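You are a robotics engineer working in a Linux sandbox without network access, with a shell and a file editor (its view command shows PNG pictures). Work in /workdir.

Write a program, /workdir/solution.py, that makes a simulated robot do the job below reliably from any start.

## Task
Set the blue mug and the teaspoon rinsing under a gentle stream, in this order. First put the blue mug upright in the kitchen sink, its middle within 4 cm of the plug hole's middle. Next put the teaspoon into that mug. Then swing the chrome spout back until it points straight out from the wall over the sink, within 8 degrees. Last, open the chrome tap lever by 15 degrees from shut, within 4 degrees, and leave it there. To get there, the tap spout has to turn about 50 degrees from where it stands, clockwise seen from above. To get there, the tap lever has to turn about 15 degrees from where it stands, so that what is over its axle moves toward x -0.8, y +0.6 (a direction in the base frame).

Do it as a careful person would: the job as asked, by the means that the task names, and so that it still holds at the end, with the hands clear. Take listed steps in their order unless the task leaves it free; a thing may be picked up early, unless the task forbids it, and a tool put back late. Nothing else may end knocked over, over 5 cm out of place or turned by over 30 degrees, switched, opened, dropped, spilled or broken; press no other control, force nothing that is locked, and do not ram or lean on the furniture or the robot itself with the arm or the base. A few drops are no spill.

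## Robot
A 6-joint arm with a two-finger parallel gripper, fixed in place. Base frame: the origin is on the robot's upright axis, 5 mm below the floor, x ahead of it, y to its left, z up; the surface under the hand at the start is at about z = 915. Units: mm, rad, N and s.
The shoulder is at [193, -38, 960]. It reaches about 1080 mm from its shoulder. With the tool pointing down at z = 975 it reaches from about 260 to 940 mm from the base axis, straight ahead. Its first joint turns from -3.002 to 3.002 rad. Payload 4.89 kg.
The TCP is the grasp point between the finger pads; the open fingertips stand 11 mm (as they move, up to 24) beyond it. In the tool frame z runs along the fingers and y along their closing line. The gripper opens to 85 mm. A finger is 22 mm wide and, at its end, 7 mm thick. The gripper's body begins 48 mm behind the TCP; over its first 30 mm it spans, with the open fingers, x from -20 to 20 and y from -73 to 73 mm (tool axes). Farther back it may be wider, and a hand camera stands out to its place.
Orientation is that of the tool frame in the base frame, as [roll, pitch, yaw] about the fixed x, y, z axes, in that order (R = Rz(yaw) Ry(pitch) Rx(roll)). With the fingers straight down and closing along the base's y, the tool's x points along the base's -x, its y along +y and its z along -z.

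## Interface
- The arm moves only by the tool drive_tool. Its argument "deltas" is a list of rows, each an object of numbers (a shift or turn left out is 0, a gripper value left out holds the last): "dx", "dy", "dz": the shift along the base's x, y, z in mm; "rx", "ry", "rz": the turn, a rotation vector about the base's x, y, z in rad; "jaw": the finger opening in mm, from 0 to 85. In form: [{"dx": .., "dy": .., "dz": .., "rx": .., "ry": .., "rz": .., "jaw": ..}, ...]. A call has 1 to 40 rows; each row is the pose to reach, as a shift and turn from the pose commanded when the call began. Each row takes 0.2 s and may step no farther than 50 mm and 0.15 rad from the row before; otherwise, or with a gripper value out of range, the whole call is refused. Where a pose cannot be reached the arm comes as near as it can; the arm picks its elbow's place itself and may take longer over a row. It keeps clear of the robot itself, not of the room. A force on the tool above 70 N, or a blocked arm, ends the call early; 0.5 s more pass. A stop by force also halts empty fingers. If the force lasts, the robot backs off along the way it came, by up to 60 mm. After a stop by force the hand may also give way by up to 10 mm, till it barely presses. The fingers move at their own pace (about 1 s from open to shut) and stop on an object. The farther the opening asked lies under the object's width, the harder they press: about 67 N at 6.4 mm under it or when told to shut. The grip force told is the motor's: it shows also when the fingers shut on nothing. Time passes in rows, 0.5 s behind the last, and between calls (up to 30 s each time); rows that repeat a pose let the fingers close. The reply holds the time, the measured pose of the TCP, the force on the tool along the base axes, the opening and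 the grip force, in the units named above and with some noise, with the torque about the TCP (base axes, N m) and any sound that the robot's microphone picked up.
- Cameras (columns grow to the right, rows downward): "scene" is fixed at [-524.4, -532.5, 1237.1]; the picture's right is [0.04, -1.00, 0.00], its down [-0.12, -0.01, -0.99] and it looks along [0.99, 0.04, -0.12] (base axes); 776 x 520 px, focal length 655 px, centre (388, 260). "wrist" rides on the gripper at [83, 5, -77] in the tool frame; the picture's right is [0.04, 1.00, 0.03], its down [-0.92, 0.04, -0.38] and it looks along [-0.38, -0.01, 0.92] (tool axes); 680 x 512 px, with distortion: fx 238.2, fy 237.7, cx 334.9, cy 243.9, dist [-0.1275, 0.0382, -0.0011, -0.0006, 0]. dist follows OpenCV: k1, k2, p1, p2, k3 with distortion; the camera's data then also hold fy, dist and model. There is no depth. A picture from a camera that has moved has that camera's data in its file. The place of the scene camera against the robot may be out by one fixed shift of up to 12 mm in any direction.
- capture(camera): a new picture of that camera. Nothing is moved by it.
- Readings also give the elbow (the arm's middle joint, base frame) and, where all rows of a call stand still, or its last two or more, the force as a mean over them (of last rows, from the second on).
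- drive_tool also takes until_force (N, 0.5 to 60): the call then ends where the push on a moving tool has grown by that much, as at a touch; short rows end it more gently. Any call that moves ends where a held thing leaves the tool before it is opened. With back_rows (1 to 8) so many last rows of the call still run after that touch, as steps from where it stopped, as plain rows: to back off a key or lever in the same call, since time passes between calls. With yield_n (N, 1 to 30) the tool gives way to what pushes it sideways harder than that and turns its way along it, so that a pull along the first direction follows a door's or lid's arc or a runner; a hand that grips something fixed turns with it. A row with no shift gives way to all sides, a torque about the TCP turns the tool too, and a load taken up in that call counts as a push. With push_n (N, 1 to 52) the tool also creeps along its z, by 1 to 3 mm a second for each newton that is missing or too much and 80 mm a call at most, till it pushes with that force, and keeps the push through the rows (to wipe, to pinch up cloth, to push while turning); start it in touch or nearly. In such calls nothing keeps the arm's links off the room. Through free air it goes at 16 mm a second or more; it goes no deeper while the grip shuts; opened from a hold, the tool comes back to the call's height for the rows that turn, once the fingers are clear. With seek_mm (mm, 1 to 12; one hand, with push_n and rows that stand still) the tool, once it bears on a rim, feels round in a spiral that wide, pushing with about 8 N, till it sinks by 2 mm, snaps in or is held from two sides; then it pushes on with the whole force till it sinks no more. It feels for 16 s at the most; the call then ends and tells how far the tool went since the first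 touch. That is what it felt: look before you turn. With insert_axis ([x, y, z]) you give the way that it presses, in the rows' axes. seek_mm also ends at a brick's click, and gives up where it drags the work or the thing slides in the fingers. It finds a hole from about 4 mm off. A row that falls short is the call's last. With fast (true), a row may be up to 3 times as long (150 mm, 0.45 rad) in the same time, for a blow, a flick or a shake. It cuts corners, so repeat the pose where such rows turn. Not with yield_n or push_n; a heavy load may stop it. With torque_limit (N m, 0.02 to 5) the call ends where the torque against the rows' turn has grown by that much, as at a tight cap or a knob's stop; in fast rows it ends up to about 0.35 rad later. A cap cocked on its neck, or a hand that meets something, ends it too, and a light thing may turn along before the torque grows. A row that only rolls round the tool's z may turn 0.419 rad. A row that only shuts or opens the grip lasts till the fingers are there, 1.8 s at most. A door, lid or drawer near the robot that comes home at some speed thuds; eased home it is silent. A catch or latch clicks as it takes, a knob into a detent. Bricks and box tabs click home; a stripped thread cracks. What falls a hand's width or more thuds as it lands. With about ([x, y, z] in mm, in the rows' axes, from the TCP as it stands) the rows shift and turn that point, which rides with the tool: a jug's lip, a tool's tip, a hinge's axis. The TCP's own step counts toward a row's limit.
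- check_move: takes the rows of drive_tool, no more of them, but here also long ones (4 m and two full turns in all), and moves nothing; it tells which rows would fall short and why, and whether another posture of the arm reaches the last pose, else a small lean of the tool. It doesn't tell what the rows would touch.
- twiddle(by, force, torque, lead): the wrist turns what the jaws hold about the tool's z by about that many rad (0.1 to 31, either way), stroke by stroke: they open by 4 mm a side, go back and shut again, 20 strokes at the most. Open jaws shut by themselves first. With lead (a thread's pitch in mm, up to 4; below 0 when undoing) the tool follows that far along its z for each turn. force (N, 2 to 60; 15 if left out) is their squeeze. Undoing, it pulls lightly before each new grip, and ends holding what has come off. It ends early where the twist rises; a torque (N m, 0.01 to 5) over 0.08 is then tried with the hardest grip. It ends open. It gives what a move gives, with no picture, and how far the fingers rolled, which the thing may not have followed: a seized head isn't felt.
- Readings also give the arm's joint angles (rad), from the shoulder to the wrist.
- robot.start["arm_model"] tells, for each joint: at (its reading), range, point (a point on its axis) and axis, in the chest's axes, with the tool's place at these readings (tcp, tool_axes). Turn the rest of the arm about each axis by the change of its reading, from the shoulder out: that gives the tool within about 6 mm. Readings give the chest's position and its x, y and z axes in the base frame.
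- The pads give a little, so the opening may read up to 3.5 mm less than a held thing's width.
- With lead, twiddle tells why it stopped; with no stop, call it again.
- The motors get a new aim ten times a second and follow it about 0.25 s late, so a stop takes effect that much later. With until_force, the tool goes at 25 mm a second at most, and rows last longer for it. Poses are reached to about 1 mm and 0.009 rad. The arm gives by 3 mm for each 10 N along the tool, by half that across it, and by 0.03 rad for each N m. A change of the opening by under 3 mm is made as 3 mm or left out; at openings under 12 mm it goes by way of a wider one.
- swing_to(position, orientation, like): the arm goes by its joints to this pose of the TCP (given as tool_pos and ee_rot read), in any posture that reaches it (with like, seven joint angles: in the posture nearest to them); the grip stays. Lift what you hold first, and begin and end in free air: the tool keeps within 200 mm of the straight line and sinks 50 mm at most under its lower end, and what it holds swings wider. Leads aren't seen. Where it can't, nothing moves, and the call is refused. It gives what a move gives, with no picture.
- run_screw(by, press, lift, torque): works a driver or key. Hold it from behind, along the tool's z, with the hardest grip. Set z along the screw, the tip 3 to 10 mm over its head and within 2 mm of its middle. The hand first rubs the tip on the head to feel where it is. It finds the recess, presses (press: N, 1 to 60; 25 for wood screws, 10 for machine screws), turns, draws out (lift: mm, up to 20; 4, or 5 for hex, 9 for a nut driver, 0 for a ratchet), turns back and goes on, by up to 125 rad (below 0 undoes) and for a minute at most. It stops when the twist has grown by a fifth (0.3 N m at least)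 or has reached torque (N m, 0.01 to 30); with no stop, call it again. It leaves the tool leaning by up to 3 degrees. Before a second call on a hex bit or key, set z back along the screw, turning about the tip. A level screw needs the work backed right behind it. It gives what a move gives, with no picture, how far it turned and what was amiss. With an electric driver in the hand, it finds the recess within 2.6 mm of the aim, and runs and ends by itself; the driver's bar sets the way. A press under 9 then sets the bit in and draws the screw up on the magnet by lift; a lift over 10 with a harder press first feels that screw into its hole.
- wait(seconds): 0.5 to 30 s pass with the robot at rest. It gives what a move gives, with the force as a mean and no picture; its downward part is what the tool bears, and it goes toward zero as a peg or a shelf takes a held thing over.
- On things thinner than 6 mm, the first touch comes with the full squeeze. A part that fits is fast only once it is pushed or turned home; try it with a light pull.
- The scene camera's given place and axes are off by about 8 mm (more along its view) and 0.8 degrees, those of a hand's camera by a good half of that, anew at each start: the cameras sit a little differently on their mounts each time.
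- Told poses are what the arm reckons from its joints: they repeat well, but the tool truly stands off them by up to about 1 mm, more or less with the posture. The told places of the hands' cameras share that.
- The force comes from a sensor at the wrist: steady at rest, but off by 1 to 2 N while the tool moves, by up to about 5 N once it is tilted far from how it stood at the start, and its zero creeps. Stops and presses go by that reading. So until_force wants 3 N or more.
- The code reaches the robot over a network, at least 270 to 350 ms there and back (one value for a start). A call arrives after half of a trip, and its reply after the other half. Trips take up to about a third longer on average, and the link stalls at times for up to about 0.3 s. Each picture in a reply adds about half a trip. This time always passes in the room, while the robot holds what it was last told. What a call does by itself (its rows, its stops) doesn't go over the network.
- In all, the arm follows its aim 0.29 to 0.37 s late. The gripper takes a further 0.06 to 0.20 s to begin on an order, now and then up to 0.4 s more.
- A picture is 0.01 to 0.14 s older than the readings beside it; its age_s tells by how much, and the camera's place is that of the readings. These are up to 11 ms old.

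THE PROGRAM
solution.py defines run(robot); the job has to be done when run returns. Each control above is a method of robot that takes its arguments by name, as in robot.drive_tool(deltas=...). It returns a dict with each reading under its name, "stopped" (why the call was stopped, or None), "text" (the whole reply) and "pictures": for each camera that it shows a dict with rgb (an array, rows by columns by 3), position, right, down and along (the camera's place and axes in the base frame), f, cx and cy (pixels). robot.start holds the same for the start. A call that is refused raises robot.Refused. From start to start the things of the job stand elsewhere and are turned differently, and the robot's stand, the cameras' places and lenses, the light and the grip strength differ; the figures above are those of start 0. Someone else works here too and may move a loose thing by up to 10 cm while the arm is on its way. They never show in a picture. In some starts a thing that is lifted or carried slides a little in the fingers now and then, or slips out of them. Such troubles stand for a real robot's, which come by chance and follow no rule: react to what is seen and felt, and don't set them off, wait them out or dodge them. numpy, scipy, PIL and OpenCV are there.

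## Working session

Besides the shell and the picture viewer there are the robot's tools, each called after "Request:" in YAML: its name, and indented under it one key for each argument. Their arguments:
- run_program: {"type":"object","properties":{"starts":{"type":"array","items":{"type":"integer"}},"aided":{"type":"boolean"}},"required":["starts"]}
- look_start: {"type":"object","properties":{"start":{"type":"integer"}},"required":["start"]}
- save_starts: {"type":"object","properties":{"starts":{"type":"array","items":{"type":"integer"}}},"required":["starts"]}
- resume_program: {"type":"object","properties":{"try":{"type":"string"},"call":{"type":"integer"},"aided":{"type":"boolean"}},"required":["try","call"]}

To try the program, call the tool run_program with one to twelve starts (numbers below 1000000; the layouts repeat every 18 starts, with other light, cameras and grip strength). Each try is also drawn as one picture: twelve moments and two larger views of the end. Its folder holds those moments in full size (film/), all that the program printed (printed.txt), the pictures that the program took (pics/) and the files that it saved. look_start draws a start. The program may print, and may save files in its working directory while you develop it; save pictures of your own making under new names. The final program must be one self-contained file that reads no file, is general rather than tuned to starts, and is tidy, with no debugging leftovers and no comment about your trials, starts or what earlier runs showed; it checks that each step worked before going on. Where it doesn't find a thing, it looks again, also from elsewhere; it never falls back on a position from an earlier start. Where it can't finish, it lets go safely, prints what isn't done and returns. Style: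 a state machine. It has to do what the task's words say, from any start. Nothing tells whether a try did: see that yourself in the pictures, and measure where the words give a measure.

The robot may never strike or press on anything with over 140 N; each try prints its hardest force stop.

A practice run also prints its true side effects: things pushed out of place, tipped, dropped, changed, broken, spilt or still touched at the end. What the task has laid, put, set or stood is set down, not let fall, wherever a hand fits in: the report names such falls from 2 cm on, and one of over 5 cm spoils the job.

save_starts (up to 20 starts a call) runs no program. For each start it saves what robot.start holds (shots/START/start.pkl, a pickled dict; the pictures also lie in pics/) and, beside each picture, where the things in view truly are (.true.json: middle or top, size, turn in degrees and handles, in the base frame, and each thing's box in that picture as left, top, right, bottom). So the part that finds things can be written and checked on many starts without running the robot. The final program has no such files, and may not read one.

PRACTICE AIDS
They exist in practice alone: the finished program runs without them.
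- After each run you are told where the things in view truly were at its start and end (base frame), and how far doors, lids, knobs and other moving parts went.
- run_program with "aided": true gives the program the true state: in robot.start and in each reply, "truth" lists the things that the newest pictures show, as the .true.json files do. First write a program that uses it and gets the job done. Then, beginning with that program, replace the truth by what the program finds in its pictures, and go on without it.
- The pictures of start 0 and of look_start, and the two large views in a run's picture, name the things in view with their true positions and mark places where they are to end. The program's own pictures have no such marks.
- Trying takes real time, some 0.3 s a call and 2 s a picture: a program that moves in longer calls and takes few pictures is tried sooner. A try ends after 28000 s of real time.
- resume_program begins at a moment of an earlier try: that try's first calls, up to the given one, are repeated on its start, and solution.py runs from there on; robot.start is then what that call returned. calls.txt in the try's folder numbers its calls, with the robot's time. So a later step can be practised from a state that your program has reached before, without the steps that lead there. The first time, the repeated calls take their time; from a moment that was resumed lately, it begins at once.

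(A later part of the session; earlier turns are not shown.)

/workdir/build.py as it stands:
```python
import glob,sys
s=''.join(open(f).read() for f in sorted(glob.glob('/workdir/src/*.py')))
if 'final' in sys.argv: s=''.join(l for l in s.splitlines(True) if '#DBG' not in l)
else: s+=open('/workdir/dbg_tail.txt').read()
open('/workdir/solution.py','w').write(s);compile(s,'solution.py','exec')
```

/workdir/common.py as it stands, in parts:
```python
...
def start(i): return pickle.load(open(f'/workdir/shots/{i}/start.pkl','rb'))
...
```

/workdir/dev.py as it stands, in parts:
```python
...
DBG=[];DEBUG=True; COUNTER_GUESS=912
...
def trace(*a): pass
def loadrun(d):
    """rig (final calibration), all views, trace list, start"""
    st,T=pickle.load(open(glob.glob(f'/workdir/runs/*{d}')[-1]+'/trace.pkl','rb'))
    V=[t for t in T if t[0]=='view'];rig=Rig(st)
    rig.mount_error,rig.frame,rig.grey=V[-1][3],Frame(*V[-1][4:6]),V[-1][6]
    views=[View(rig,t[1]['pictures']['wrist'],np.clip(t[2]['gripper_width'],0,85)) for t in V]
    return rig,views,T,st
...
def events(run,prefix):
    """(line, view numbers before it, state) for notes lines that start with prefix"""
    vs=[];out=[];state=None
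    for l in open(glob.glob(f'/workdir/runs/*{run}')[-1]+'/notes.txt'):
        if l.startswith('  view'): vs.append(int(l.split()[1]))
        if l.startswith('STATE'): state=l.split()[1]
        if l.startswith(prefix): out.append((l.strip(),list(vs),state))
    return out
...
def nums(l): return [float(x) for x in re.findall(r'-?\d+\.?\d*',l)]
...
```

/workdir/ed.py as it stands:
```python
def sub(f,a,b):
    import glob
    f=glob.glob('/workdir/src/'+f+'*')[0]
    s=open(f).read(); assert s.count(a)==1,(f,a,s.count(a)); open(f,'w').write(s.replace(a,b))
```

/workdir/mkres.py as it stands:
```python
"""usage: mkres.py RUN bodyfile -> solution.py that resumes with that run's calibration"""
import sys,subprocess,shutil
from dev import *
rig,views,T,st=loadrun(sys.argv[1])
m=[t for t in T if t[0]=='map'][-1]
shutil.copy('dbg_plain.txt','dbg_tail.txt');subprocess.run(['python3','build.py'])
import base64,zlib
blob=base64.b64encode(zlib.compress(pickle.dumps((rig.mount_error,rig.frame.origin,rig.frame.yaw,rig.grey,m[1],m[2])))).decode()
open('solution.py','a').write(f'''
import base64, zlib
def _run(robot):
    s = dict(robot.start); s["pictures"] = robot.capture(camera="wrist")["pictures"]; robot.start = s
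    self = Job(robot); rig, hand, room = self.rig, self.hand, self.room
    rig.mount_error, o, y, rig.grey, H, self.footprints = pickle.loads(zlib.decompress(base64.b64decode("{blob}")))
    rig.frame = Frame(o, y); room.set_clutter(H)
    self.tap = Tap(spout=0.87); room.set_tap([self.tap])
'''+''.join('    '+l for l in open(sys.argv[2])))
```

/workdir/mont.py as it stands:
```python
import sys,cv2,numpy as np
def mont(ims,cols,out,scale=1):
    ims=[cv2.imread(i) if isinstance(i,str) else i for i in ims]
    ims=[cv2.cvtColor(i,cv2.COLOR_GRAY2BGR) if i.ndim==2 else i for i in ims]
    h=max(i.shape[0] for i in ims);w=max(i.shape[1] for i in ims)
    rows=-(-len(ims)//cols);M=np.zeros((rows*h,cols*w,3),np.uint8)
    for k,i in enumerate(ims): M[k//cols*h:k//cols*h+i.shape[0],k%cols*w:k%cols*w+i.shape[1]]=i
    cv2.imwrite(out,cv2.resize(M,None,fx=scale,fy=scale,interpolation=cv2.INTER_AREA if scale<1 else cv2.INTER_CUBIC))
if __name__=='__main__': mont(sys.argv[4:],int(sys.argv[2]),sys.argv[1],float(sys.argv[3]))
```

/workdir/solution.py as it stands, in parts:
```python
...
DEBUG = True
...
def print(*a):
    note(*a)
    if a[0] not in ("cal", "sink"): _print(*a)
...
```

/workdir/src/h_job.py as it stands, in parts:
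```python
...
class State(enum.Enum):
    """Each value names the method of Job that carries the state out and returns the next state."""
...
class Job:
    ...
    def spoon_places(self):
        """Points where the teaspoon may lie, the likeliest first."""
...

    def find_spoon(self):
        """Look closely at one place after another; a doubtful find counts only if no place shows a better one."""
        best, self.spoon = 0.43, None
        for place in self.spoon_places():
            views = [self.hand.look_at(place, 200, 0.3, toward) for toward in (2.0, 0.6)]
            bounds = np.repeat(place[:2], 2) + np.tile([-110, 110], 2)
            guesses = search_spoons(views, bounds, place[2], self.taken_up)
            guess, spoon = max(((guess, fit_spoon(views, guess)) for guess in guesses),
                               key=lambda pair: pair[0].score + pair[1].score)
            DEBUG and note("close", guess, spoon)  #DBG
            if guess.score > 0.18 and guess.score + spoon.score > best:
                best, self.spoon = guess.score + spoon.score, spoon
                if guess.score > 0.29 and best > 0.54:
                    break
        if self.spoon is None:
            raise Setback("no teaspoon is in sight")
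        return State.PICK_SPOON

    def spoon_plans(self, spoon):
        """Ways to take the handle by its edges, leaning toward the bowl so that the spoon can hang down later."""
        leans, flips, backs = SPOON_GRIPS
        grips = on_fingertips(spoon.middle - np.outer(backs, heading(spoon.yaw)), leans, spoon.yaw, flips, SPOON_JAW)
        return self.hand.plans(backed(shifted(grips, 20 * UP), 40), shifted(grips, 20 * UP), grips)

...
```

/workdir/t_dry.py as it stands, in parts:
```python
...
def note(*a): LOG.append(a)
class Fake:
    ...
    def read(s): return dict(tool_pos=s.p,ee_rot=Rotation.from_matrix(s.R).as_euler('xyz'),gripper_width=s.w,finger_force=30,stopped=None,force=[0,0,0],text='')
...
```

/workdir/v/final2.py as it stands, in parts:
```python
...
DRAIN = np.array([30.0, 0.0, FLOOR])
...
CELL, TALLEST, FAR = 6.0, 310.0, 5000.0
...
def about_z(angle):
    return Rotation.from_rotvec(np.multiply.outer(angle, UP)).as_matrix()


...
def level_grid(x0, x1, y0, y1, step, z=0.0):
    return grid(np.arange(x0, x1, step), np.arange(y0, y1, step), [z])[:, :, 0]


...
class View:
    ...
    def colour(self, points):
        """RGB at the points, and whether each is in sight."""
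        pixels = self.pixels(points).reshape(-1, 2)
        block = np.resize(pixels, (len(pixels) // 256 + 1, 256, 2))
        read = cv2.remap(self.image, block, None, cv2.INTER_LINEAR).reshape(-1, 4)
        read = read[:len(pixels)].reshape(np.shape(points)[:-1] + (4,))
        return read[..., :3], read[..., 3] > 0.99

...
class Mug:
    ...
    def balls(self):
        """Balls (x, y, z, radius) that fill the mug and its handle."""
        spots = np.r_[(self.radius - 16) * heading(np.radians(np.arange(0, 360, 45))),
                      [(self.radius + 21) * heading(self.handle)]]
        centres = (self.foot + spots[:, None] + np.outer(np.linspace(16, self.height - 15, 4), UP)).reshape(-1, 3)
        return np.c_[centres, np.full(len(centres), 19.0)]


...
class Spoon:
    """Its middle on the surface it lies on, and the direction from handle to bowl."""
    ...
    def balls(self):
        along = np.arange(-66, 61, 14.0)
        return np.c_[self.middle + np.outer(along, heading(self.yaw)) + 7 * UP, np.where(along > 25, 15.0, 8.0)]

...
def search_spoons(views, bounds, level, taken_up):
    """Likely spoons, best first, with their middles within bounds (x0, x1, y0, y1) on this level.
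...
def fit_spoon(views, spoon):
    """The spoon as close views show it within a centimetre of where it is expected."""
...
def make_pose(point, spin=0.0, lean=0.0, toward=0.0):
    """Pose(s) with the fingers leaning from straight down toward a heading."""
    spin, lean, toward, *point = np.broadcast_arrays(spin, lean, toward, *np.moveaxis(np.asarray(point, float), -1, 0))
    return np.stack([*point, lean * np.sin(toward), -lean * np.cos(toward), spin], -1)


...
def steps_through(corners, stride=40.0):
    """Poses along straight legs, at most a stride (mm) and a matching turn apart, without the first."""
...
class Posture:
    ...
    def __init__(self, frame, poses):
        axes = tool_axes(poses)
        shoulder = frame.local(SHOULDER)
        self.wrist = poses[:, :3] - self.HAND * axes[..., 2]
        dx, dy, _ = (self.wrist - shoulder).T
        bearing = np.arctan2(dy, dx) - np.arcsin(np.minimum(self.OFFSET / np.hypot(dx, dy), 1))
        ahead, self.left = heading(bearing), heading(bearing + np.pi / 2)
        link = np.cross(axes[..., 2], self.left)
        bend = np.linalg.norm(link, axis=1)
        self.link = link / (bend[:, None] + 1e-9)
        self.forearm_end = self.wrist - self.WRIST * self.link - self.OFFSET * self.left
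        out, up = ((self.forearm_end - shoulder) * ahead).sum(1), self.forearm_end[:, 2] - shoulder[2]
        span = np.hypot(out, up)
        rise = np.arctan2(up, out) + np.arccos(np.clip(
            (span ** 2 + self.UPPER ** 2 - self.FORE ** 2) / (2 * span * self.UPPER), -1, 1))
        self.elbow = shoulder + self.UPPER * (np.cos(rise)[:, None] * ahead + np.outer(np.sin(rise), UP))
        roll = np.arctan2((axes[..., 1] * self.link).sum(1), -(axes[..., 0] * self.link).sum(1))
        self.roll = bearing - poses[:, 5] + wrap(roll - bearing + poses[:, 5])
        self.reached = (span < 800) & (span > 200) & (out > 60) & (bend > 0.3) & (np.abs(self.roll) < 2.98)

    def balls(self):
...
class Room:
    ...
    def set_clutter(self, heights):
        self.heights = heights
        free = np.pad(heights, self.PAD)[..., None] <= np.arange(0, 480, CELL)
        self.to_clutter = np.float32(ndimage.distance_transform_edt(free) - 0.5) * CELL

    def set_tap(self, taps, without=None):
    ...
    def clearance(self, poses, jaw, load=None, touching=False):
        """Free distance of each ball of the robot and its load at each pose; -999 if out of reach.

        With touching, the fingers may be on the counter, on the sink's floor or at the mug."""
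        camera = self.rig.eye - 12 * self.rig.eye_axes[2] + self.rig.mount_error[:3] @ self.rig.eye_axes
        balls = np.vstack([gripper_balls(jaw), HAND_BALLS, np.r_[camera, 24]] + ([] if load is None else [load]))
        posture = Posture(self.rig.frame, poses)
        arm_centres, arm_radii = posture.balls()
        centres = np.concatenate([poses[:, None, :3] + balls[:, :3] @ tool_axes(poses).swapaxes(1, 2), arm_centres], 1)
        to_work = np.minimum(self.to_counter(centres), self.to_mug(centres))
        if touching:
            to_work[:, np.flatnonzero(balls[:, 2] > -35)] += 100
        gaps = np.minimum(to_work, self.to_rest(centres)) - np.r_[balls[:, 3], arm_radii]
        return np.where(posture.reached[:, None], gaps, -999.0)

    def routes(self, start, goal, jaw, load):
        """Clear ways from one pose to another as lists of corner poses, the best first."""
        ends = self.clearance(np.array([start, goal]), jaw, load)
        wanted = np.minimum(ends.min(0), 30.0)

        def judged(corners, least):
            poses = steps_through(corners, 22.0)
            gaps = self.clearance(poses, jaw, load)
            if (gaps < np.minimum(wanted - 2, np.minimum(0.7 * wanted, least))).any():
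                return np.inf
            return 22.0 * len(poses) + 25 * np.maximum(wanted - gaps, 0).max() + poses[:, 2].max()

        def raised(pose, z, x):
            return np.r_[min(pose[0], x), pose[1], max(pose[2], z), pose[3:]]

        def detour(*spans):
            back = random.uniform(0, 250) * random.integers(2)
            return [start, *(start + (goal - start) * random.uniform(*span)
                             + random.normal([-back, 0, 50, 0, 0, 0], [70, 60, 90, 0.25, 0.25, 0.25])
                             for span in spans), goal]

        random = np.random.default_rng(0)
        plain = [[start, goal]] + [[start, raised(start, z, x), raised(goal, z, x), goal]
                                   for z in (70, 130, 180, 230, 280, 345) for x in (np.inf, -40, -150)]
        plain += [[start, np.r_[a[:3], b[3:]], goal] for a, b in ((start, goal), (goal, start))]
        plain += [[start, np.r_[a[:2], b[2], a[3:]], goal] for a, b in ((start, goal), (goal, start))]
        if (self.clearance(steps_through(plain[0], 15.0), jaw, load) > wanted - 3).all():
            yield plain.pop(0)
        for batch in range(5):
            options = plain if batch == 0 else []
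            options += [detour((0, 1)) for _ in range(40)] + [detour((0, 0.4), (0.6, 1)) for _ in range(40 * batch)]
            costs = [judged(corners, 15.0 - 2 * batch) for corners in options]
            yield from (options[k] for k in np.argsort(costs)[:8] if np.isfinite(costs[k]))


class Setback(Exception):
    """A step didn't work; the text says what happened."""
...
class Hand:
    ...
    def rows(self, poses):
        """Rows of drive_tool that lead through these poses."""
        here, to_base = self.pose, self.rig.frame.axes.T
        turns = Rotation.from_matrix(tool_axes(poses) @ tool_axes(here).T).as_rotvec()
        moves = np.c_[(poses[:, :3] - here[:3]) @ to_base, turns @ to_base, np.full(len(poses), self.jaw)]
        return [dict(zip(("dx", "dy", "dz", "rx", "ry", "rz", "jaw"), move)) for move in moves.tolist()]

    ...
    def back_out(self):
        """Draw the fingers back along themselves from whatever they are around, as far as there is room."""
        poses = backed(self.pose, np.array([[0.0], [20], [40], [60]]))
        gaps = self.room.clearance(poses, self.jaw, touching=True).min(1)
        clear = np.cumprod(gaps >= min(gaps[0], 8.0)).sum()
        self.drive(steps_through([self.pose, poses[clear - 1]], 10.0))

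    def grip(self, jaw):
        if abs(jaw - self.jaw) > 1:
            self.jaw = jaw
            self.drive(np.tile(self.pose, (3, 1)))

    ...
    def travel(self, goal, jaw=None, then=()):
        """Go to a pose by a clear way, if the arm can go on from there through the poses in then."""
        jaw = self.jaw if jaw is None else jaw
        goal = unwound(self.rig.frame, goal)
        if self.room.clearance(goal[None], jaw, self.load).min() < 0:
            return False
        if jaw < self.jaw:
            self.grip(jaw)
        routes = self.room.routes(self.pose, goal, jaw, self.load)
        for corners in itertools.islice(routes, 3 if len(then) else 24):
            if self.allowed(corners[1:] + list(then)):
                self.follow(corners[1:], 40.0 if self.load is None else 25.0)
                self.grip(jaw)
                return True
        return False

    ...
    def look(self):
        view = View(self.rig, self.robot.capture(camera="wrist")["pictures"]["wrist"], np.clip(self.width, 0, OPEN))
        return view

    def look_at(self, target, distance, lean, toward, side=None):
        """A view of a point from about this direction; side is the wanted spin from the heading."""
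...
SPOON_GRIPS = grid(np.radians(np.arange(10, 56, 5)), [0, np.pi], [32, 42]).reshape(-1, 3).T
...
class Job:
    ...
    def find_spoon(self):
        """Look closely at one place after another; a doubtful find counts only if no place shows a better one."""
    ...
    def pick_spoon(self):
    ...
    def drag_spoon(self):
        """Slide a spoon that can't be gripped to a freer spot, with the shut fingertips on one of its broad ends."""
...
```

View /workdir/v/a.png

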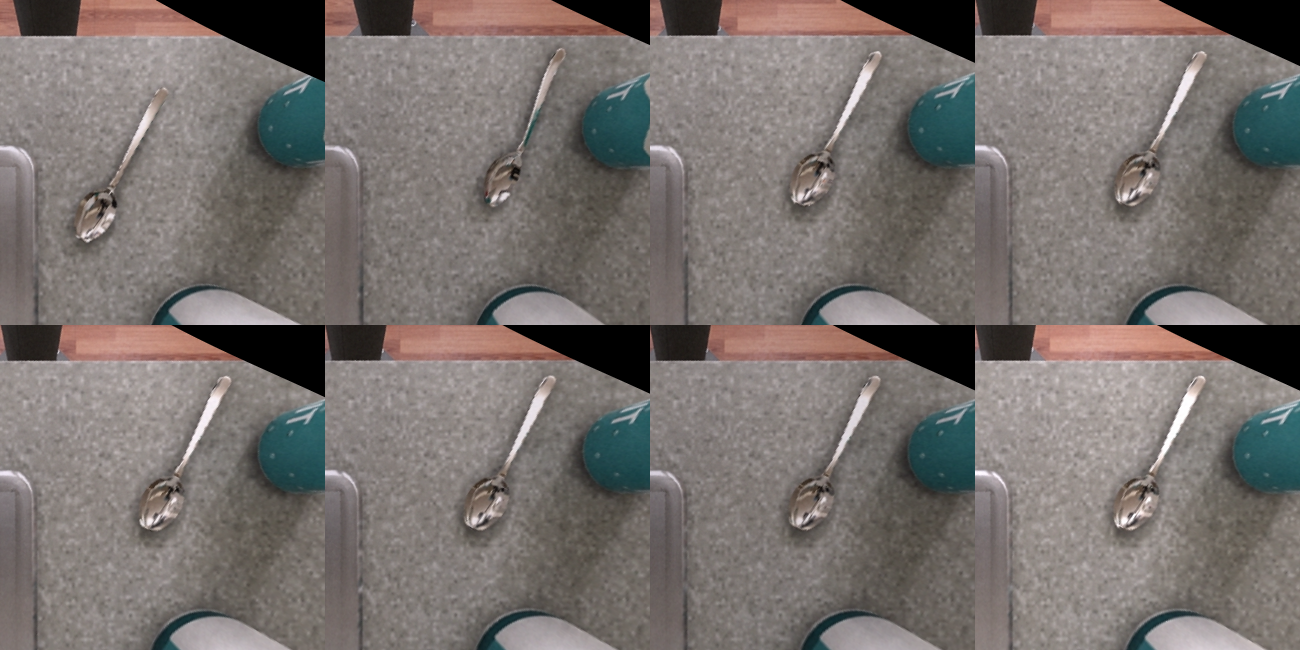

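```bash
cd /workdir && cat > v/body.txt <<'E'
self.mug = room.mug = Mug(DRAIN.copy(), handle=3.2)
self.spoon_hint = np.array([-240., 385, 0])
ck = robot._r.check_move
def check_move(**k):
    r = ck(**k)
    if "fall short" in r["text"]: note("CK", len(k["deltas"]), r["text"][:330].replace("\n", " "))
    return r
robot.check_move = check_move
self.find_spoon()
note(self.pick_spoon())
f = hand.follow
def follow(c, *a, **k):
    if k: hand.look()
    f(c, *a, **k)
    if k: hand.look()
hand.follow = follow
self.drag_spoon()
hand.follow = f
self.find_spoon()
E
python3 mkres.py 020_start7213 v/body.txt
```

```text
(no output)
```

Request:
resume_program:
  try: "019_start7213"
  call: 153

```text
start 7213: the program ran to its end; ended at 267 s after 22 calls; force stops 0; side effects: none; picture: runs/021_start7213/film.png
truly, at the start (base frame, mm): mug middle [506.0, 360.0, 951.0], turned 180.0 degrees; sink bowl inside top [701.0, -193.0, 734.0], turned -84.0 degrees; teaspoon middle [458.0, 123.0, 911.0], turned -24.0 degrees; tap spout middle [891.0, -233.0, 1176.0], turned to 50.0 degrees (shut 0.0, open 60.0); tap lever middle [941.0, -228.0, 975.0], turned to 0.0 degrees (shut 0.0, open 40.0)
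truly, at the end (base frame, mm): mug middle [712.0, -192.0, 781.0], turned -169.0 degrees; sink bowl inside top [701.0, -193.0, 734.0], turned -84.0 degrees; teaspoon middle [427.0, 140.0, 911.0], turned -6.0 degrees; tap spout middle [891.0, -233.0, 1176.0], turned to 50.0 degrees (shut 0.0, open 60.0); tap lever middle [941.0, -228.0, 975.0], turned to 0.0 degrees (shut 0.0, open 40.0); lid middle [594.0, 203.0, 1028.0], turned 32.0 degrees; stain powder tub middle [594.0, 203.0, 966.0], turned 32.0 degrees; energy drink can middle [415.0, 256.0, 965.0], turned 28.0 degrees; kettle switch middle [681.0, 244.0, 942.0], turned to 0.0 degrees (shut 0.0, open 14.0); kettle middle [773.0, 282.0, 1017.0], turned -82.0 degrees; kettle lid middle [770.0, 310.0, 1118.0], turned to -0.0 degrees (shut 0.0, open 82.0); kettle base middle [769.0, 313.0, 915.0], turned -82.0 degrees; plug middle [911.0, 24.0, 919.0], turned -87.0 degrees; mug middle [435.0, 486.0, 951.0], turned -34.0 degrees
truly, parts that move: tap spout turns from 0 (shut) to 60 (open) degrees: 50 at the start, 50 to 50 on the way, 50 at the end; tap lever turns from 0 (shut) to 40 (open) degrees: 0 at the start, 0 to 0 on the way, 0 at the end; second spray bottle trigger turns from 0 (shut) to 20 (open) degrees: -0 at the start, -0 to -0 on the way, -0 at the end; kettle lid turns from 0 (shut) to 82 (open) degrees: -0 at the start, -0 to -0 on the way, -0 at the end; kettle switch turns from 0 (shut) to 14 (open) degrees: 0 at the start, 0 to 0 on the way, 0 at the end; toaster browning dial turns from 0 (shut) to 250 (open) degrees: 100 at the start, 100 to 100 on the way, 100 at the end; toaster lever slides from 0 (shut) to 76 (open) mm: -0 at the start, -0 to -0 on the way, -0 at the end
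```

```bash
cd /workdir && cut -c1-380 runs/021*/notes.txt | head -70; ls runs/021*/pics
```

```text
choose 1101 1260 187.516 51.431 [-192.48  287.02   89.17    0.27    0.12   -1.14]
  view 0 [-192.24  287.3    89.28    0.27    0.13   -1.14]
choose 1001 1260 191.804 75.749 [-222.86  302.64  112.84    0.17   -0.25   -0.97]
  view 1 [-222.99  302.18  112.28    0.17   -0.25   -0.96]
close Spoon(middle=[-236.  387.    0.] yaw=5.76 score=0.32) Spoon(middle=[-239.01  389.      0.  ] yaw=5.77 score=0.3)
choose 0 40 -4.426
State.DRAG_SPOON
drag [ 12.16 -68.94   0.  ] 23.0
choose 111 432 44.926 27.247 [-183.29  296.59   78.36   -0.03   -0.08   -0.35]
  mv t 243.1 3 [-223.01  301.98  112.08    0.17   -0.25   -0.97] jaw 0.0 0.0 48.4 [0.5, -0.4, -0.9]  
  mv t 251.4 35 [-191.62  363.83   28.68   -0.03   -0.08   -0.35] jaw 0.0 0.0 51.8 [0.2, -0.2, 0.4] stopped in row 23: the force on the tool changed by as much as was asked; the commanded pose now lies on the row's line, as far along as the tool got 
press [-0.27 -0.21  0.13  0.    0.   -0.  ]
  view 2 [-191.62  363.83   28.68   -0.03   -0.08   -0.35]
  mv t 256.0 16 [-179.31  294.84   25.88   -0.03   -0.08   -0.35] jaw 0.0 0.0 48.2 [-0.1, -0.3, -0.5]  
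  view 3 [-179.31  294.84   25.88   -0.03   -0.08   -0.35]
choose 1189 1260 202.854 56.388 [-148.95  248.2    92.6     0.27    0.12   -0.62]
  mv t 263.8 3 [-149.02  247.55   92.68    0.27    0.13   -0.62] jaw 85.0 85.2 0.0 [0.2, 0.0, -1.0]  
  view 4 [-149.02  247.55   92.68    0.27    0.13   -0.62]
choose 1057 1260 210.224 70.726 [-185.92  268.06  124.22    0.17   -0.25   -0.45]
  view 5 [-186.53  268.23  124.08    0.17   -0.25   -0.45]
close Spoon(middle=[-232.86  354.06    0.  ] yaw=6.13 score=0.35) Spoon(middle=[-238.7   357.58    0.  ] yaw=6.09 score=0.32)
182_wrist.json
182_wrist.png
183_wrist.json
183_wrist.png
187_wrist.json
187_wrist.png
190_wrist.json
190_wrist.png
196_wrist.json
196_wrist.png
198_wrist.json
198_wrist.png
203_wrist.json
203_wrist.png
207_wrist.json
207_wrist.png
```

```bash
cd /workdir && python3 mont.py v/a.png 2 1 runs/021*/pics/196_wrist.png runs/021*/pics/198_wrist.png; grep -h -A8 "STATE DRAG" runs/*/notes.txt | grep -E "^(drag|press|choose)|mv t.*jaw 0.0" | sed 's/  */ /g' | cut -c1-125 | grep -v " 3 \[" | head -60
```

```text
drag [-12.16 -68.94 0. ] 23.0
choose 7 432 14.491 14.491 [ 92.61 76.57 -83.31 0. -0.26 0. ]
 mv t 245.3 35 [ 117.97 145.11 -141.81 -0. -0.26 0. ] jaw 0.0 0.0 23.3 [0.0, 0.1, 1.1] stopped in row 35: the force on the to
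press [ 0.26 -0.4 -10.2 -0. 0. 0. ]
 mv t 249.6 16 [ 105.6 76.51 -142.01 -0. -0.26 0. ] jaw 0.0 0.0 20.6 [0.7, 1.8, 4.8] 
choose 432 1260 137.4 45.825 [ 51.53 108.74 -33.3 0.3 0.05 2.26]
drag [-12.16 68.94 0. ] 23.0
choose 20 432 15.879 15.879 [ 66.51 133.12 -88.48 -0.17 0.2 0.7 ]
 mv t 233.7 35 [ 69.58 55.41 -136.46 -0.17 0.2 0.69] jaw 0.0 0.0 21.9 [0.9, 0.2, -0.1] stopped in row 24: the force on the to
press [ 0.82 -0.45 0.32 -0. -0. -0. ]
 mv t 237.9 16 [ 57.18 124.56 -138.76 -0.17 0.2 0.69] jaw 0.0 0.0 22.2 [0.5, -0.2, -1.8] 
choose 770 1260 131.465 36.639 [ 57.79 169.61 -36.06 0.27 0.12 1.48]
drag [-12.16 68.94 0. ] 21.346
choose 24 432 19.621 19.621 [ 68.58 136.93 -88.48 -0.17 0.2 0.7 ]
 mv t 264.3 35 [ 70.39 59.48 -136.86 -0.17 0.2 0.7 ] jaw 0.0 0.0 23.7 [0.8, -0.2, -0.4] stopped in row 24: the force on the t
press [-0.43 -0.2 -0.08 -0.01 -0. -0. ]
 mv t 268.5 16 [ 58.19 128.51 -138.76 -0.17 0.2 0.7 ] jaw 0.0 0.0 25.4 [0.6, -0.4, -1.5] 
choose 748 1260 130.412 31.359 [ 60.01 174.89 -36.06 0.27 0.12 1.48]
drag [-12.16 68.94 0. ] 20.286
choose 25 432 18.758 18.758 [ 67.45 137.86 -88.48 -0.17 0.2 0.7 ]
 mv t 295.2 35 [ 69.83 60.21 -137.06 -0.17 0.2 0.69] jaw 0.0 0.0 24.1 [1.2, 0.1, -0.3] stopped in row 25: the force on the to
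press [ 0.13 -0.4 -0.28 -0.01 0. -0. ]
 mv t 299.3 16 [ 57.24 129.56 -139.16 -0.17 0.21 0.69] jaw 0.0 0.0 26.9 [0.7, 0.1, -1.0] 
choose 749 1260 130.491 30.576 [ 58.87 175.67 -36.06 0.27 0.12 1.48]
drag [-12.16 68.94 0. ] 19.784
choose 24 432 18.129 18.129 [ 67.4 138.49 -88.48 -0.17 0.2 0.7 ]
 mv t 326.2 35 [ 69.56 60.72 -136.96 -0.17 0.2 0.7 ] jaw 0.0 0.0 24.3 [1.2, -0.1, 0.0] stopped in row 24: the force on the to
press [-0.09 -0.52 -0.18 0. -0. -0. ]
 mv t 330.4 16 [ 57.74 129.53 -138.76 -0.17 0.2 0.7 ] jaw 0.0 0.0 27.2 [0.7, 0.0, -1.3] 
choose 748 1260 130.519 29.79 [ 58.84 176.46 -36.06 0.27 0.12 1.48]
drag [-35. 60.62 0. ] 19.087
choose 29 432 20.047 20.047 [ 43.94 131.76 -88.48 -0.17 0.2 0.7 ]
 mv t 356.9 35 [ 69.52 61.93 -136.96 -0.17 0.2 0.7 ] jaw 0.0 0.0 23.8 [0.5, 0.4, 0.1] stopped in row 25: the force on the too
press [ 0.49 -0.89 -0.18 -0. 0. -0. ]
 mv t 361.0 16 [ 34.24 122.45 -139.26 -0.17 0.2 0.7 ] jaw 0.0 0.0 27.6 [1.2, 0.0, -1.3] 
drag [40. 0. 0.] 26.0
choose 200 432 48.715 28.027 [-116.86 348.12 73.31 -0.18 0.49 0.35]
 mv t 328.5 35 [-180.23 340.04 28.86 -0.18 0.49 0.35] jaw 0.0 0.0 85.5 [1.6, 1.8, 0.3] stopped in row 24: the force on the to
press [ 0.13 0.47 -1.15 -0. -0. -0. ]
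 mv t 331.6 11 [-140.7 340.32 28.26 -0.18 0.49 0.35] jaw 0.0 0.0 85.9 [-1.9, 3.8, 9.5] 
choose 1179 1260 152.207 33.309 [-25.75 374.17 117.83 0.27 0.12 0.43]
drag [53.62 45. 0. ] 23.0
choose 25 432 23.042 20.611 [-57.63 86.11 -96.69 -0.18 0.49 -2.79]
 mv t 407.3 35 [-134.47 32.9 -140.44 -0.18 0.49 -2.79] jaw 0.0 0.0 75.9 [1.9, 2.2, 0.6] stopped in row 24: the force on the t
press [ 0.28 0.33 -0.45 0. 0. 0. ]
 mv t 411.6 17 [ -81.51 76.83 -140.84 -0.18 0.49 -2.79] jaw 0.0 0.0 86.0 [-2.8, 2.7, 8.2] 
choose 960 1260 136.643 29.065 [-87.83 28.96 -65.23 0.27 0.12 -2.19]
drag [-30.64 -25.71 0. ] 26.0
choose 82 432 31.314 24.345 [-76.48 119.5 -91.98 0.23 -0.13 1.05]
 mv t 267.3 35 [ -38.9 156.12 -139.25 0.23 -0.13 1.05] jaw 0.0 0.0 44.9 [0.5, 0.2, 0.6] stopped in row 23: the force on the t
press [ 0.47 -0.3 1.03 0. -0. 0. ]
 mv t 270.2 10 [ -68.21 130.4 -139.45 0.23 -0.13 1.05] jaw 0.0 0.0 44.5 [0.7, 4.2, 6.6] 
choose 917 1260 152.31 57.284 [-28.91 116.63 -34.34 0.27 0.12 1.48]
drag [35. 60.62 0. ] 23.0
choose 4 432 7.848 4.089 [ 36.3 116.95 -91.98 -0.23 -0.13 2.09]
 mv t 584.7 35 [ 7.59 45.23 -143.71 -0.22 -0.13 2.09] jaw 0.0 0.0 27.8 [-0.7, -0.9, 0.1] stopped in row 26: the force on the 
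press [-0.18 0.1 -3.43 0.01 -0. 0. ]
 mv t 589.1 17 [ 42.44 104.6 -143.61 -0.23 -0.13 2.09] jaw 0.0 0.0 28.4 [-3.4, -3.9, 6.7] 
choose 834 1260 142.434 77.92 [-16.51 99.54 -33. 0.27 0.12 2. ]
drag [ -6.95 -39.39 0. ] 26.0
```

View /workdir/v/a.png

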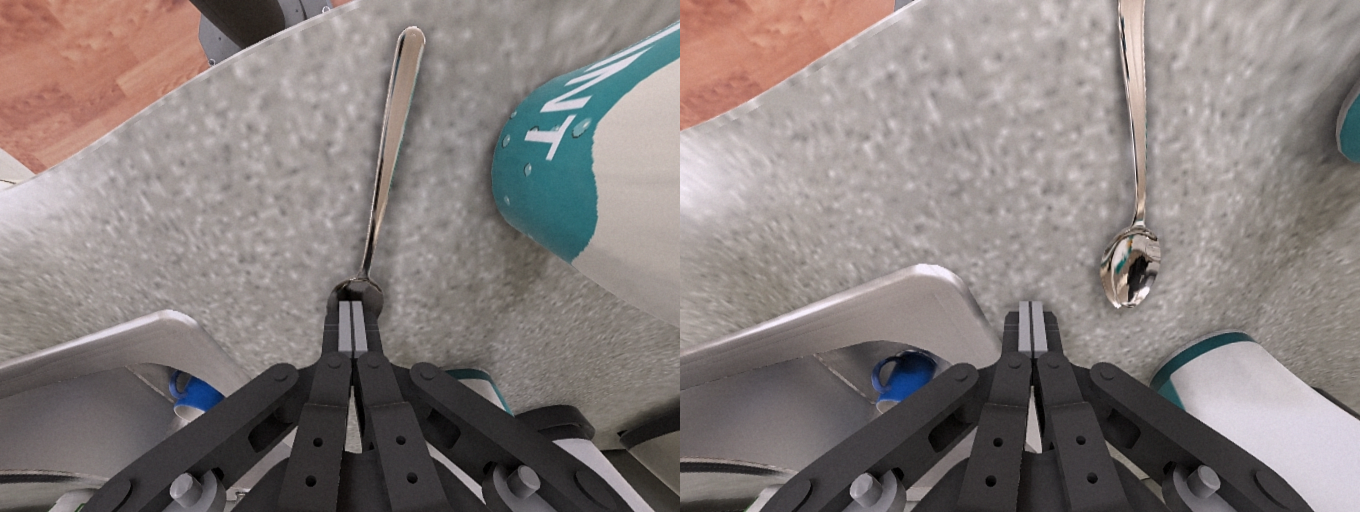

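```bash
cd /workdir && cat > t_ds.py <<'E'
exec(open('dev.py').read())
import os
D=[]
for d in sorted(glob.glob('runs/0[012]*/trace.pkl')):
    name=d.split('/')[1]
    if int(name[:3])<9 or not os.path.exists(f'runs/{name}/notes.txt'): continue
    try: rig,views,T,st=loadrun(name)
    except Exception as e: print(name,e); continue
    order=[t for t in T if t[0] in('view','map')]
    for l,vs,state in events(name,'close'):
        n=nums(l); k=-1; m=None
        for t in order:
            if t[0]=='map': m=t
            else:
                k+=1
                if k==vs[-1]: break
        if m is None or len(n)<10: continue
        vv=[views[i] for i in vs[-2:]]
        for v in vv: v.image=v.image.astype(np.uint8)
        D.append(dict(run=name,views=vv,guess=Spoon(np.array(n[:3]),n[3],n[4]).__dict__,fit=Spoon(np.array(n[5:8]),n[8],n[9]).__dict__,H=m[1],F=m[2]))
pickle.dump(D,open('v/ds.pkl','wb'))
print(len(D))
E
python3 t_ds.py; python3 - <<'E'
exec(open('dev.py').read())
D=pickle.load(open('v/ds.pkl','rb'))
print([ (j['range']) for j in start(0)['arm_model']['joints']] if 'joints' in start(0)['arm_model'] else start(0)['arm_model'])
ims=[]
idx=sorted(range(len(D)),key=lambda i:-(D[i]['guess']['score']+D[i]['fit']['score']))
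sel=[i for i in idx if 0.36<D[i]['guess']['score']+D[i]['fit']['score']<0.66]
print(len(sel),sum(D[i]['guess']['score']+D[i]['fit']['score']>=0.66 for i in idx))
for i in sel:
    d=D[i]; s=Spoon(**d['fit']); v=d['views'][1]; v.image=v.image.astype(np.float32)
    P=s.middle+level_grid(-95,95,-40,40,1.0,7)@about_z(s.yaw).T
    im=v.colour(P)[0][...,::-1].astype(np.uint8).copy()
    im=np.vstack([im,np.zeros((30,80,3),np.uint8)])
    cv2.putText(im,f"{i} {d['run'][9:]}",(0,201),0,.38,(255,255,255));cv2.putText(im,f"{d['guess']['score']:.2f} {s.score:.2f}",(0,215),0,.38,(255,255,255))
    ims.append(im)
mont(ims,17,'v/a.png',1.1)
E
```

```text
132
{'at': [-1.849, 0.20595, 0.0, 0.93218, 1.1383, 1.57132, -1.84918], 'range': [[-2.96706, 2.96706], [-1.65806, 1.95477], [0.0, 0.0], [0.03491, 2.86234], [-1.15192, 4.76475], [-2.96706, 2.96706], [-3.05433, 3.05433]], 'point': [[60.0, 0.0, 0.0], [192.7, -37.9, 0.0], [192.7, -37.9, 0.0], [42.9, -85.5, 416.0], [-54.8, -427.7, 580.4], [67.3, -462.6, 580.4], [39.8, -558.7, 480.4]], 'axis': [[0.0, 0.0, 1.0], [0.9616, -0.2746, 0.0], [0.0, 0.0, 0.0], [0.9616, -0.2746, 0.0], [-0.9616, 0.2746, 0.0], [0.2746, 0.9616, -0.0002], [-0.0005, -0.0001, -1.0]], 'slides': [False, False, False, False, False, False, False], 'tcp': [39.7, -558.8, 338.3], 'tool_axes': [[-1.0, -0.0002, 0.0005], [-0.0002, 1.0, -0.0001], [-0.0005, -0.0001, -1.0]]}
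37 60
```

View /workdir/v/a.png

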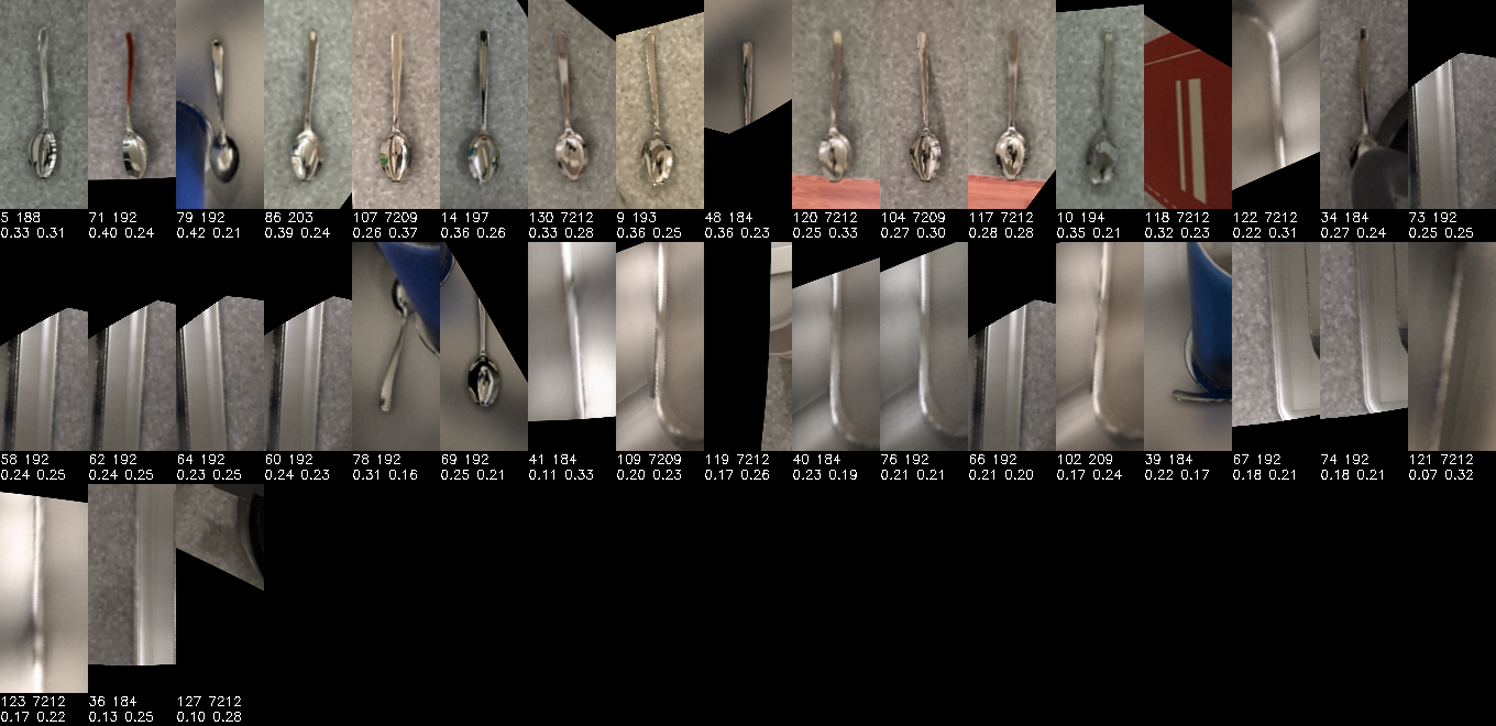

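```bash
cd /workdir && python3 - <<'E'
from ed import sub
sub('f','''        self.reached = (span < 800) & (span > 200) & (out > 60) & (bend > 0.3) & (np.abs(self.roll) < 2.98)
''','''        self.to_limits = np.c_[800 - span, span - 200, out - 60, 200 * (bend - 0.3), 200 * (2.98 - np.abs(self.roll))]
''')
sub('f','''        self.to_clutter = np.float32(ndimage.distance_transform_edt(free) - 0.5) * CELL
''','''        outside, inside = (ndimage.distance_transform_edt(side) - 0.5 for side in (free, ~free))
        self.to_clutter = np.float32(np.where(free, outside, -inside)) * CELL
''')
sub('f','''        """Free distance of each ball of the robot and its load at each pose; -999 if out of reach.
''','''        """For each pose, the gap of each ball of the robot and its load, and of each of the arm's limits.
''')
sub('f','''        return np.where(posture.reached[:, None], gaps, -999.0)
''','''        return np.c_[gaps, posture.to_limits + FAR * (posture.to_limits > 0)]
''')
sub('f','''        ends = self.clearance(np.array([start, goal]), jaw, load)
        wanted = np.minimum(ends.min(0), 30.0)

        def judged(corners, least):
            poses = steps_through(corners, 22.0)
            gaps = self.clearance(poses, jaw, load)
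            if (gaps < np.minimum(wanted - 2, np.minimum(0.7 * wanted, least))).any():
                return np.inf
            return 22.0 * len(poses) + 25 * np.maximum(wanted - gaps, 0).max() + poses[:, 2].max()
''','''        at_start, at_goal = self.clearance(np.array([start, goal]), jaw, load)

        def judged(corners, least):
            """The cost of a way. A ball may be as close to things as it is at an end only near that end."""
            poses = steps_through(corners, 18.0)
            gaps = self.clearance(poses, jaw, load)
            away = 2.0 * np.maximum(np.arange(len(poses)) - 2, 0)[:, None]
            wanted = np.minimum(np.minimum(at_start + away, at_goal + away[::-1]), 30.0)
            if (gaps < np.minimum(wanted - 2, np.minimum(0.7 * wanted, least))).any():
                return np.inf
            return 18.0 * len(poses) + 25 * np.maximum(wanted - gaps, 0).max() + poses[:, 2].max()
''')
sub('f','''        if (self.clearance(steps_through(plain[0], 15.0), jaw, load) > wanted - 3).all():
            yield plain.pop(0)
''','''        if self.clearance(steps_through(plain[0], 15.0), jaw, load).min() > 27:
            yield plain.pop(0)
''')
sub('f','15.0 - 2 * batch','15.0 - 2.5 * batch')
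sub('g','''        gaps = self.room.clearance(poses, self.jaw, touching=True).min(1)
        clear = np.cumprod(gaps >= min(gaps[0], 8.0)).sum()
''','''        gaps = self.room.clearance(poses, self.jaw, touching=True)
        clear = np.cumprod((gaps > np.minimum(gaps[0] - 2, 6.0)).all(1)).sum()
''')
sub('g','''        if self.room.clearance(goal[None], jaw, self.load).min() < 0:
            return False
        if jaw < self.jaw:
            self.grip(jaw)
        routes = self.room.routes(self.pose, goal, jaw, self.load)
''','''        on_the_way = min(jaw, self.jaw)
        if min(self.room.clearance(goal[None], width, self.load).min() for width in (jaw, on_the_way)) < 0:
            return False
        self.grip(on_the_way)
        routes = self.room.routes(self.pose, goal, on_the_way, self.load)
''')
s=open('src/h_job.py').read()
a=s.index('    def find_spoon(self):'); b=s.index('    def spoon_plans(')
s=s[:a]+'''    def spoon_near(self, place, towards):
        """What looks most like the teaspoon in close views of a place from these directions."""
        views = [self.hand.look_at(place, 200, 0.3, toward) for toward in towards]
        guesses = search_spoons(views, np.repeat(place[:2], 2) + np.tile([-110, 110], 2), place[2], self.taken_up)
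        guess, spoon = max(((guess, fit_spoon(views, guess)) for guess in guesses),
                           key=lambda pair: pair[0].score + pair[1].score)
        DEBUG and note("close", guess, spoon)  #DBG
        return replace(spoon, score=guess.score + spoon.score * (guess.score > 0.18))

    def find_spoon(self):
        """Look closely at one place after another; a doubtful find counts only if it shows from elsewhere too."""
        for place in self.spoon_places():
            before = None
            for towards in ((2.0, 0.6), (-0.3, -1.7), (1.3, 2.7)):
                spoon = self.spoon_near(place, towards)
                if spoon.score < 0.43:
                    break
                if spoon.score > 0.6 or (before and np.abs(spoon.balls() - before.balls()).max() < 9):
                    self.spoon = spoon
                    return State.PICK_SPOON
                before, place = spoon, spoon.middle
        raise Setback("no teaspoon is in sight")

'''+s[b:]
open('src/h_job.py','w').write(s)
E
cat > v/body.txt <<'E'
self.mug = room.mug = Mug(DRAIN.copy(), handle=3.2)
hand.travel(make_pose([-170, 400, 260]))
room.set_clutter(H*0)
out = []
for mid in ([-248., 414, 0], [-120., 330, 0]):
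    for yaw in range(0, 360, 20):
        plans = self.spoon_plans(Spoon(np.array(mid), np.radians(yaw)))
        gaps = room.clearance(plans.reshape(-1, 6), 30., None, True).reshape(40, -1).min(1)
        for k in range(0, 40, 2):
            if gaps[k] > 2 and (k // 4) % 2 == 1:
                poses = steps_through([hand.pose, *plans[k]]); poses = poses[::-1][::(len(poses) + 9) // 10][::-1]
                out.append((mid, yaw, k, plans[k], poses, robot.check_move(deltas=hand.rows(poses))["text"]))
pickle.dump(out, open("ck.pkl", "wb"))
E
python3 mkres.py 020_start7212 v/body.txt; grep -n reached src/*.py
```

```text
src/g_hand.py:121:        """Travel to the first pose of the best plan that can be reached, and return its number."""
src/h_job.py:103:        """Views from the stops that can be reached; each visit looks from a little elsewhere."""
```

Request:
resume_program:
  try: "020_start7212"
  call: 117

```text
start 7212: the program ran to its end; ended at 247 s after 297 calls; force stops 0; side effects: none; picture: runs/022_start7212/film.png
truly, at the start (base frame, mm): mug middle [658.0, 256.0, 962.0], turned 10.0 degrees; sink bowl inside top [679.0, -224.0, 745.0], turned -92.0 degrees; teaspoon middle [447.0, 201.0, 922.0], turned -177.0 degrees; tap spout middle [862.0, -290.0, 1187.0], turned to 50.0 degrees (shut 0.0, open 60.0); tap lever middle [912.0, -292.0, 987.0], turned to 0.0 degrees (shut 0.0, open 40.0); energy drink can middle [590.0, 100.0, 976.0], turned 9.0 degrees
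truly, at the end (base frame, mm): mug middle [727.0, -219.0, 792.0], turned 11.0 degrees; sink bowl inside top [679.0, -224.0, 745.0], turned -92.0 degrees; teaspoon middle [447.0, 201.0, 922.0], turned -177.0 degrees; tap spout middle [862.0, -290.0, 1187.0], turned to 50.0 degrees (shut 0.0, open 60.0); tap lever middle [912.0, -292.0, 987.0], turned to 0.0 degrees (shut 0.0, open 40.0); energy drink can middle [590.0, 100.0, 976.0], turned 9.0 degrees; kettle switch middle [729.0, 259.0, 953.0], turned to -0.0 degrees (shut 0.0, open 14.0); paperback middle [789.0, 126.0, 1004.0], turned -108.0 degrees; mug middle [575.0, 407.0, 962.0], turned -42.0 degrees; kettle lid middle [811.0, 334.0, 1129.0], turned to -0.0 degrees (shut 0.0, open 82.0); kettle middle [817.0, 306.0, 1029.0], turned -76.0 degrees; kettle base middle [809.0, 337.0, 926.0], turned -76.0 degrees; toaster browning dial middle [649.0, 524.0, 953.0], turned to 100.0 degrees (shut 0.0, open 250.0)
truly, parts that move: tap spout turns from 0 (shut) to 60 (open) degrees: 50 at the start, 50 to 50 on the way, 50 at the end; tap lever turns from 0 (shut) to 40 (open) degrees: 0 at the start, 0 to 0 on the way, 0 at the end; kettle switch turns from 0 (shut) to 14 (open) degrees: -0 at the start, -0 to 0.2 on the way, -0 at the end; kettle lid turns from 0 (shut) to 82 (open) degrees: -0 at the start, -0 to -0 on the way, -0 at the end; toaster browning dial turns from 0 (shut) to 250 (open) degrees: 100 at the start, 100 to 100 on the way, 100 at the end; toaster lever slides from 0 (shut) to 76 (open) mm: -0 at the start, -0 to -0 on the way, -0 at the end; toaster cancel button slides from 0 (shut) to 2 (open) mm: -0 at the start, -0 to -0 on the way, -0 at the end
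```

```bash
cd /workdir && python3 - <<'E'
exec(open('dev.py').read())
O=pickle.load(open(glob.glob('runs/022*/ck.pkl')[0],'rb'))
bad=[o for o in O if 'fall short' in o[-1]]
print(len(O),len(bad))
for o in bad[:3]: print(o[-1][:700])
for o in bad: print(o[0][:2],o[1],np.degrees(SPOON_GRIPS[:2,o[2]]),end=' | ')
E
```

```text
294 0
```

```bash
cd /workdir && awk '$2>268 && $2<276' runs/020_start7212/calls.txt | head -5; cat > v/body.txt <<'E'
self.mug = room.mug = Mug(DRAIN.copy(), handle=3.2)
self.spoon = Spoon(np.array([-247.29, 413.96, 0]), 3.22)
ck = robot._r.check_move
n = [0]
def check_move(**k):
    r = ck(**k)
    n[0] += 1
    if "fall short" in r["text"] and n[0] < 6: note("CK", len(k["deltas"]), r["text"][:600].replace("\n", " "))
    return r
robot.check_move = check_move
note(self.pick_spoon())
E
python3 mkres.py 020_start7212 v/body.txt
```

```text
191 268.9 s drive_tool
192 269.2 s capture
193 269.6 s check_move
194 271.4 s drive_tool
195 271.7 s capture
```

Request:
resume_program:
  try: "020_start7212"
  call: 195

```text
start 7212: the program ran to its end; ended at 298 s after 58 calls; force stops 0; side effects: none; picture: runs/023_start7212/film.png
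truly, at the start (base frame, mm): mug middle [658.0, 256.0, 962.0], turned 10.0 degrees; sink bowl inside top [679.0, -224.0, 745.0], turned -92.0 degrees; teaspoon middle [447.0, 201.0, 922.0], turned -177.0 degrees; tap spout middle [862.0, -290.0, 1187.0], turned to 50.0 degrees (shut 0.0, open 60.0); tap lever middle [912.0, -292.0, 987.0], turned to 0.0 degrees (shut 0.0, open 40.0); energy drink can middle [590.0, 100.0, 976.0], turned 9.0 degrees
truly, at the end (base frame, mm): mug middle [727.0, -219.0, 792.0], turned 11.0 degrees; teaspoon middle [447.0, 201.0, 922.0], turned -177.0 degrees; tap spout middle [862.0, -290.0, 1187.0], turned to 50.0 degrees (shut 0.0, open 60.0); tap lever middle [912.0, -292.0, 987.0], turned to 0.0 degrees (shut 0.0, open 40.0); mug middle [575.0, 407.0, 962.0], turned -42.0 degrees; slice of bread middle [482.0, 661.0, 927.0]; side plate middle [482.0, 662.0, 925.0], turned -38.0 degrees; toaster lever middle [757.0, 557.0, 1041.0], slid to -0.0 (shut 0.0, open 76.0); energy drink can middle [590.0, 100.0, 976.0], turned 9.0 degrees; toaster middle [789.0, 558.0, 1010.0], turned -88.0 degrees; kettle base middle [809.0, 337.0, 926.0], turned -76.0 degrees; kettle middle [817.0, 306.0, 1029.0], turned -76.0 degrees; kettle lid middle [811.0, 334.0, 1129.0], turned to -0.0 degrees (shut 0.0, open 82.0)
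truly, parts that move: tap spout turns from 0 (shut) to 60 (open) degrees: 50 at the start, 50 to 50 on the way, 50 at the end; tap lever turns from 0 (shut) to 40 (open) degrees: 0 at the start, 0 to 0 on the way, 0 at the end; kettle lid turns from 0 (shut) to 82 (open) degrees: -0 at the start, -0 to -0 on the way, -0 at the end; kettle switch turns from 0 (shut) to 14 (open) degrees: -0 at the start, -0 to -0 on the way, -0 at the end; toaster browning dial turns from 0 (shut) to 250 (open) degrees: 100 at the start, 100 to 100 on the way, 100 at the end; toaster lever slides from 0 (shut) to 76 (open) mm: -0 at the start, -0 to -0 on the way, -0 at the end
```

```bash
cd /workdir && cut -c1-620 runs/023*/notes.txt | head -30
```

```text
choose 20 40 44.938 25.145 [-211.06  416.81   25.38   -0.05    0.61    0.08]
  mv t 274.6 3 [-312.67  658.15   99.54    0.16   -0.24    3.22] jaw 70.0 69.9 0.0 [0.7, -0.3, 0.9]  
CK 37 would fall short: row 34, 35, 36, 37 (row 34: joint 6 at its end (1 is at the shoulder); short by 6.0 mm and 3.107 rad; another posture of the arm reaches the last pose)
CK 38 would fall short: row 35, 36, 37, 38 (row 35: joint 6 at its end (1 is at the shoulder); short by 6.0 mm and 3.107 rad; another posture of the arm reaches the last pose)
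CK 37 would fall short: row 34, 35, 36, 37 (row 34: joint 6 at its end (1 is at the shoulder); short by 12.0 mm and 3.107 rad; another posture of the arm reaches the last pose)
  mv t 277.6 3 [-312.67  658.15   99.54    0.16   -0.24    3.22] jaw 50.0 50.0 0.0 [0.4, -0.1, 0.6]  
CK 37 would fall short: row 34, 35, 36, 37 (row 34: joint 6 at its end (1 is at the shoulder); short by 6.0 mm and 3.107 rad; another posture of the arm reaches the last pose)
CK 38 would fall short: row 35, 36, 37, 38 (row 35: joint 6 at its end (1 is at the shoulder); short by 6.0 mm and 3.107 rad; another posture of the arm reaches the last pose)
  mv t 280.6 3 [-312.67  658.15   99.54    0.16   -0.24    3.22] jaw 30.0 30.0 0.1 [0.5, -0.3, 0.8]  
State.DRAG_SPOON
```

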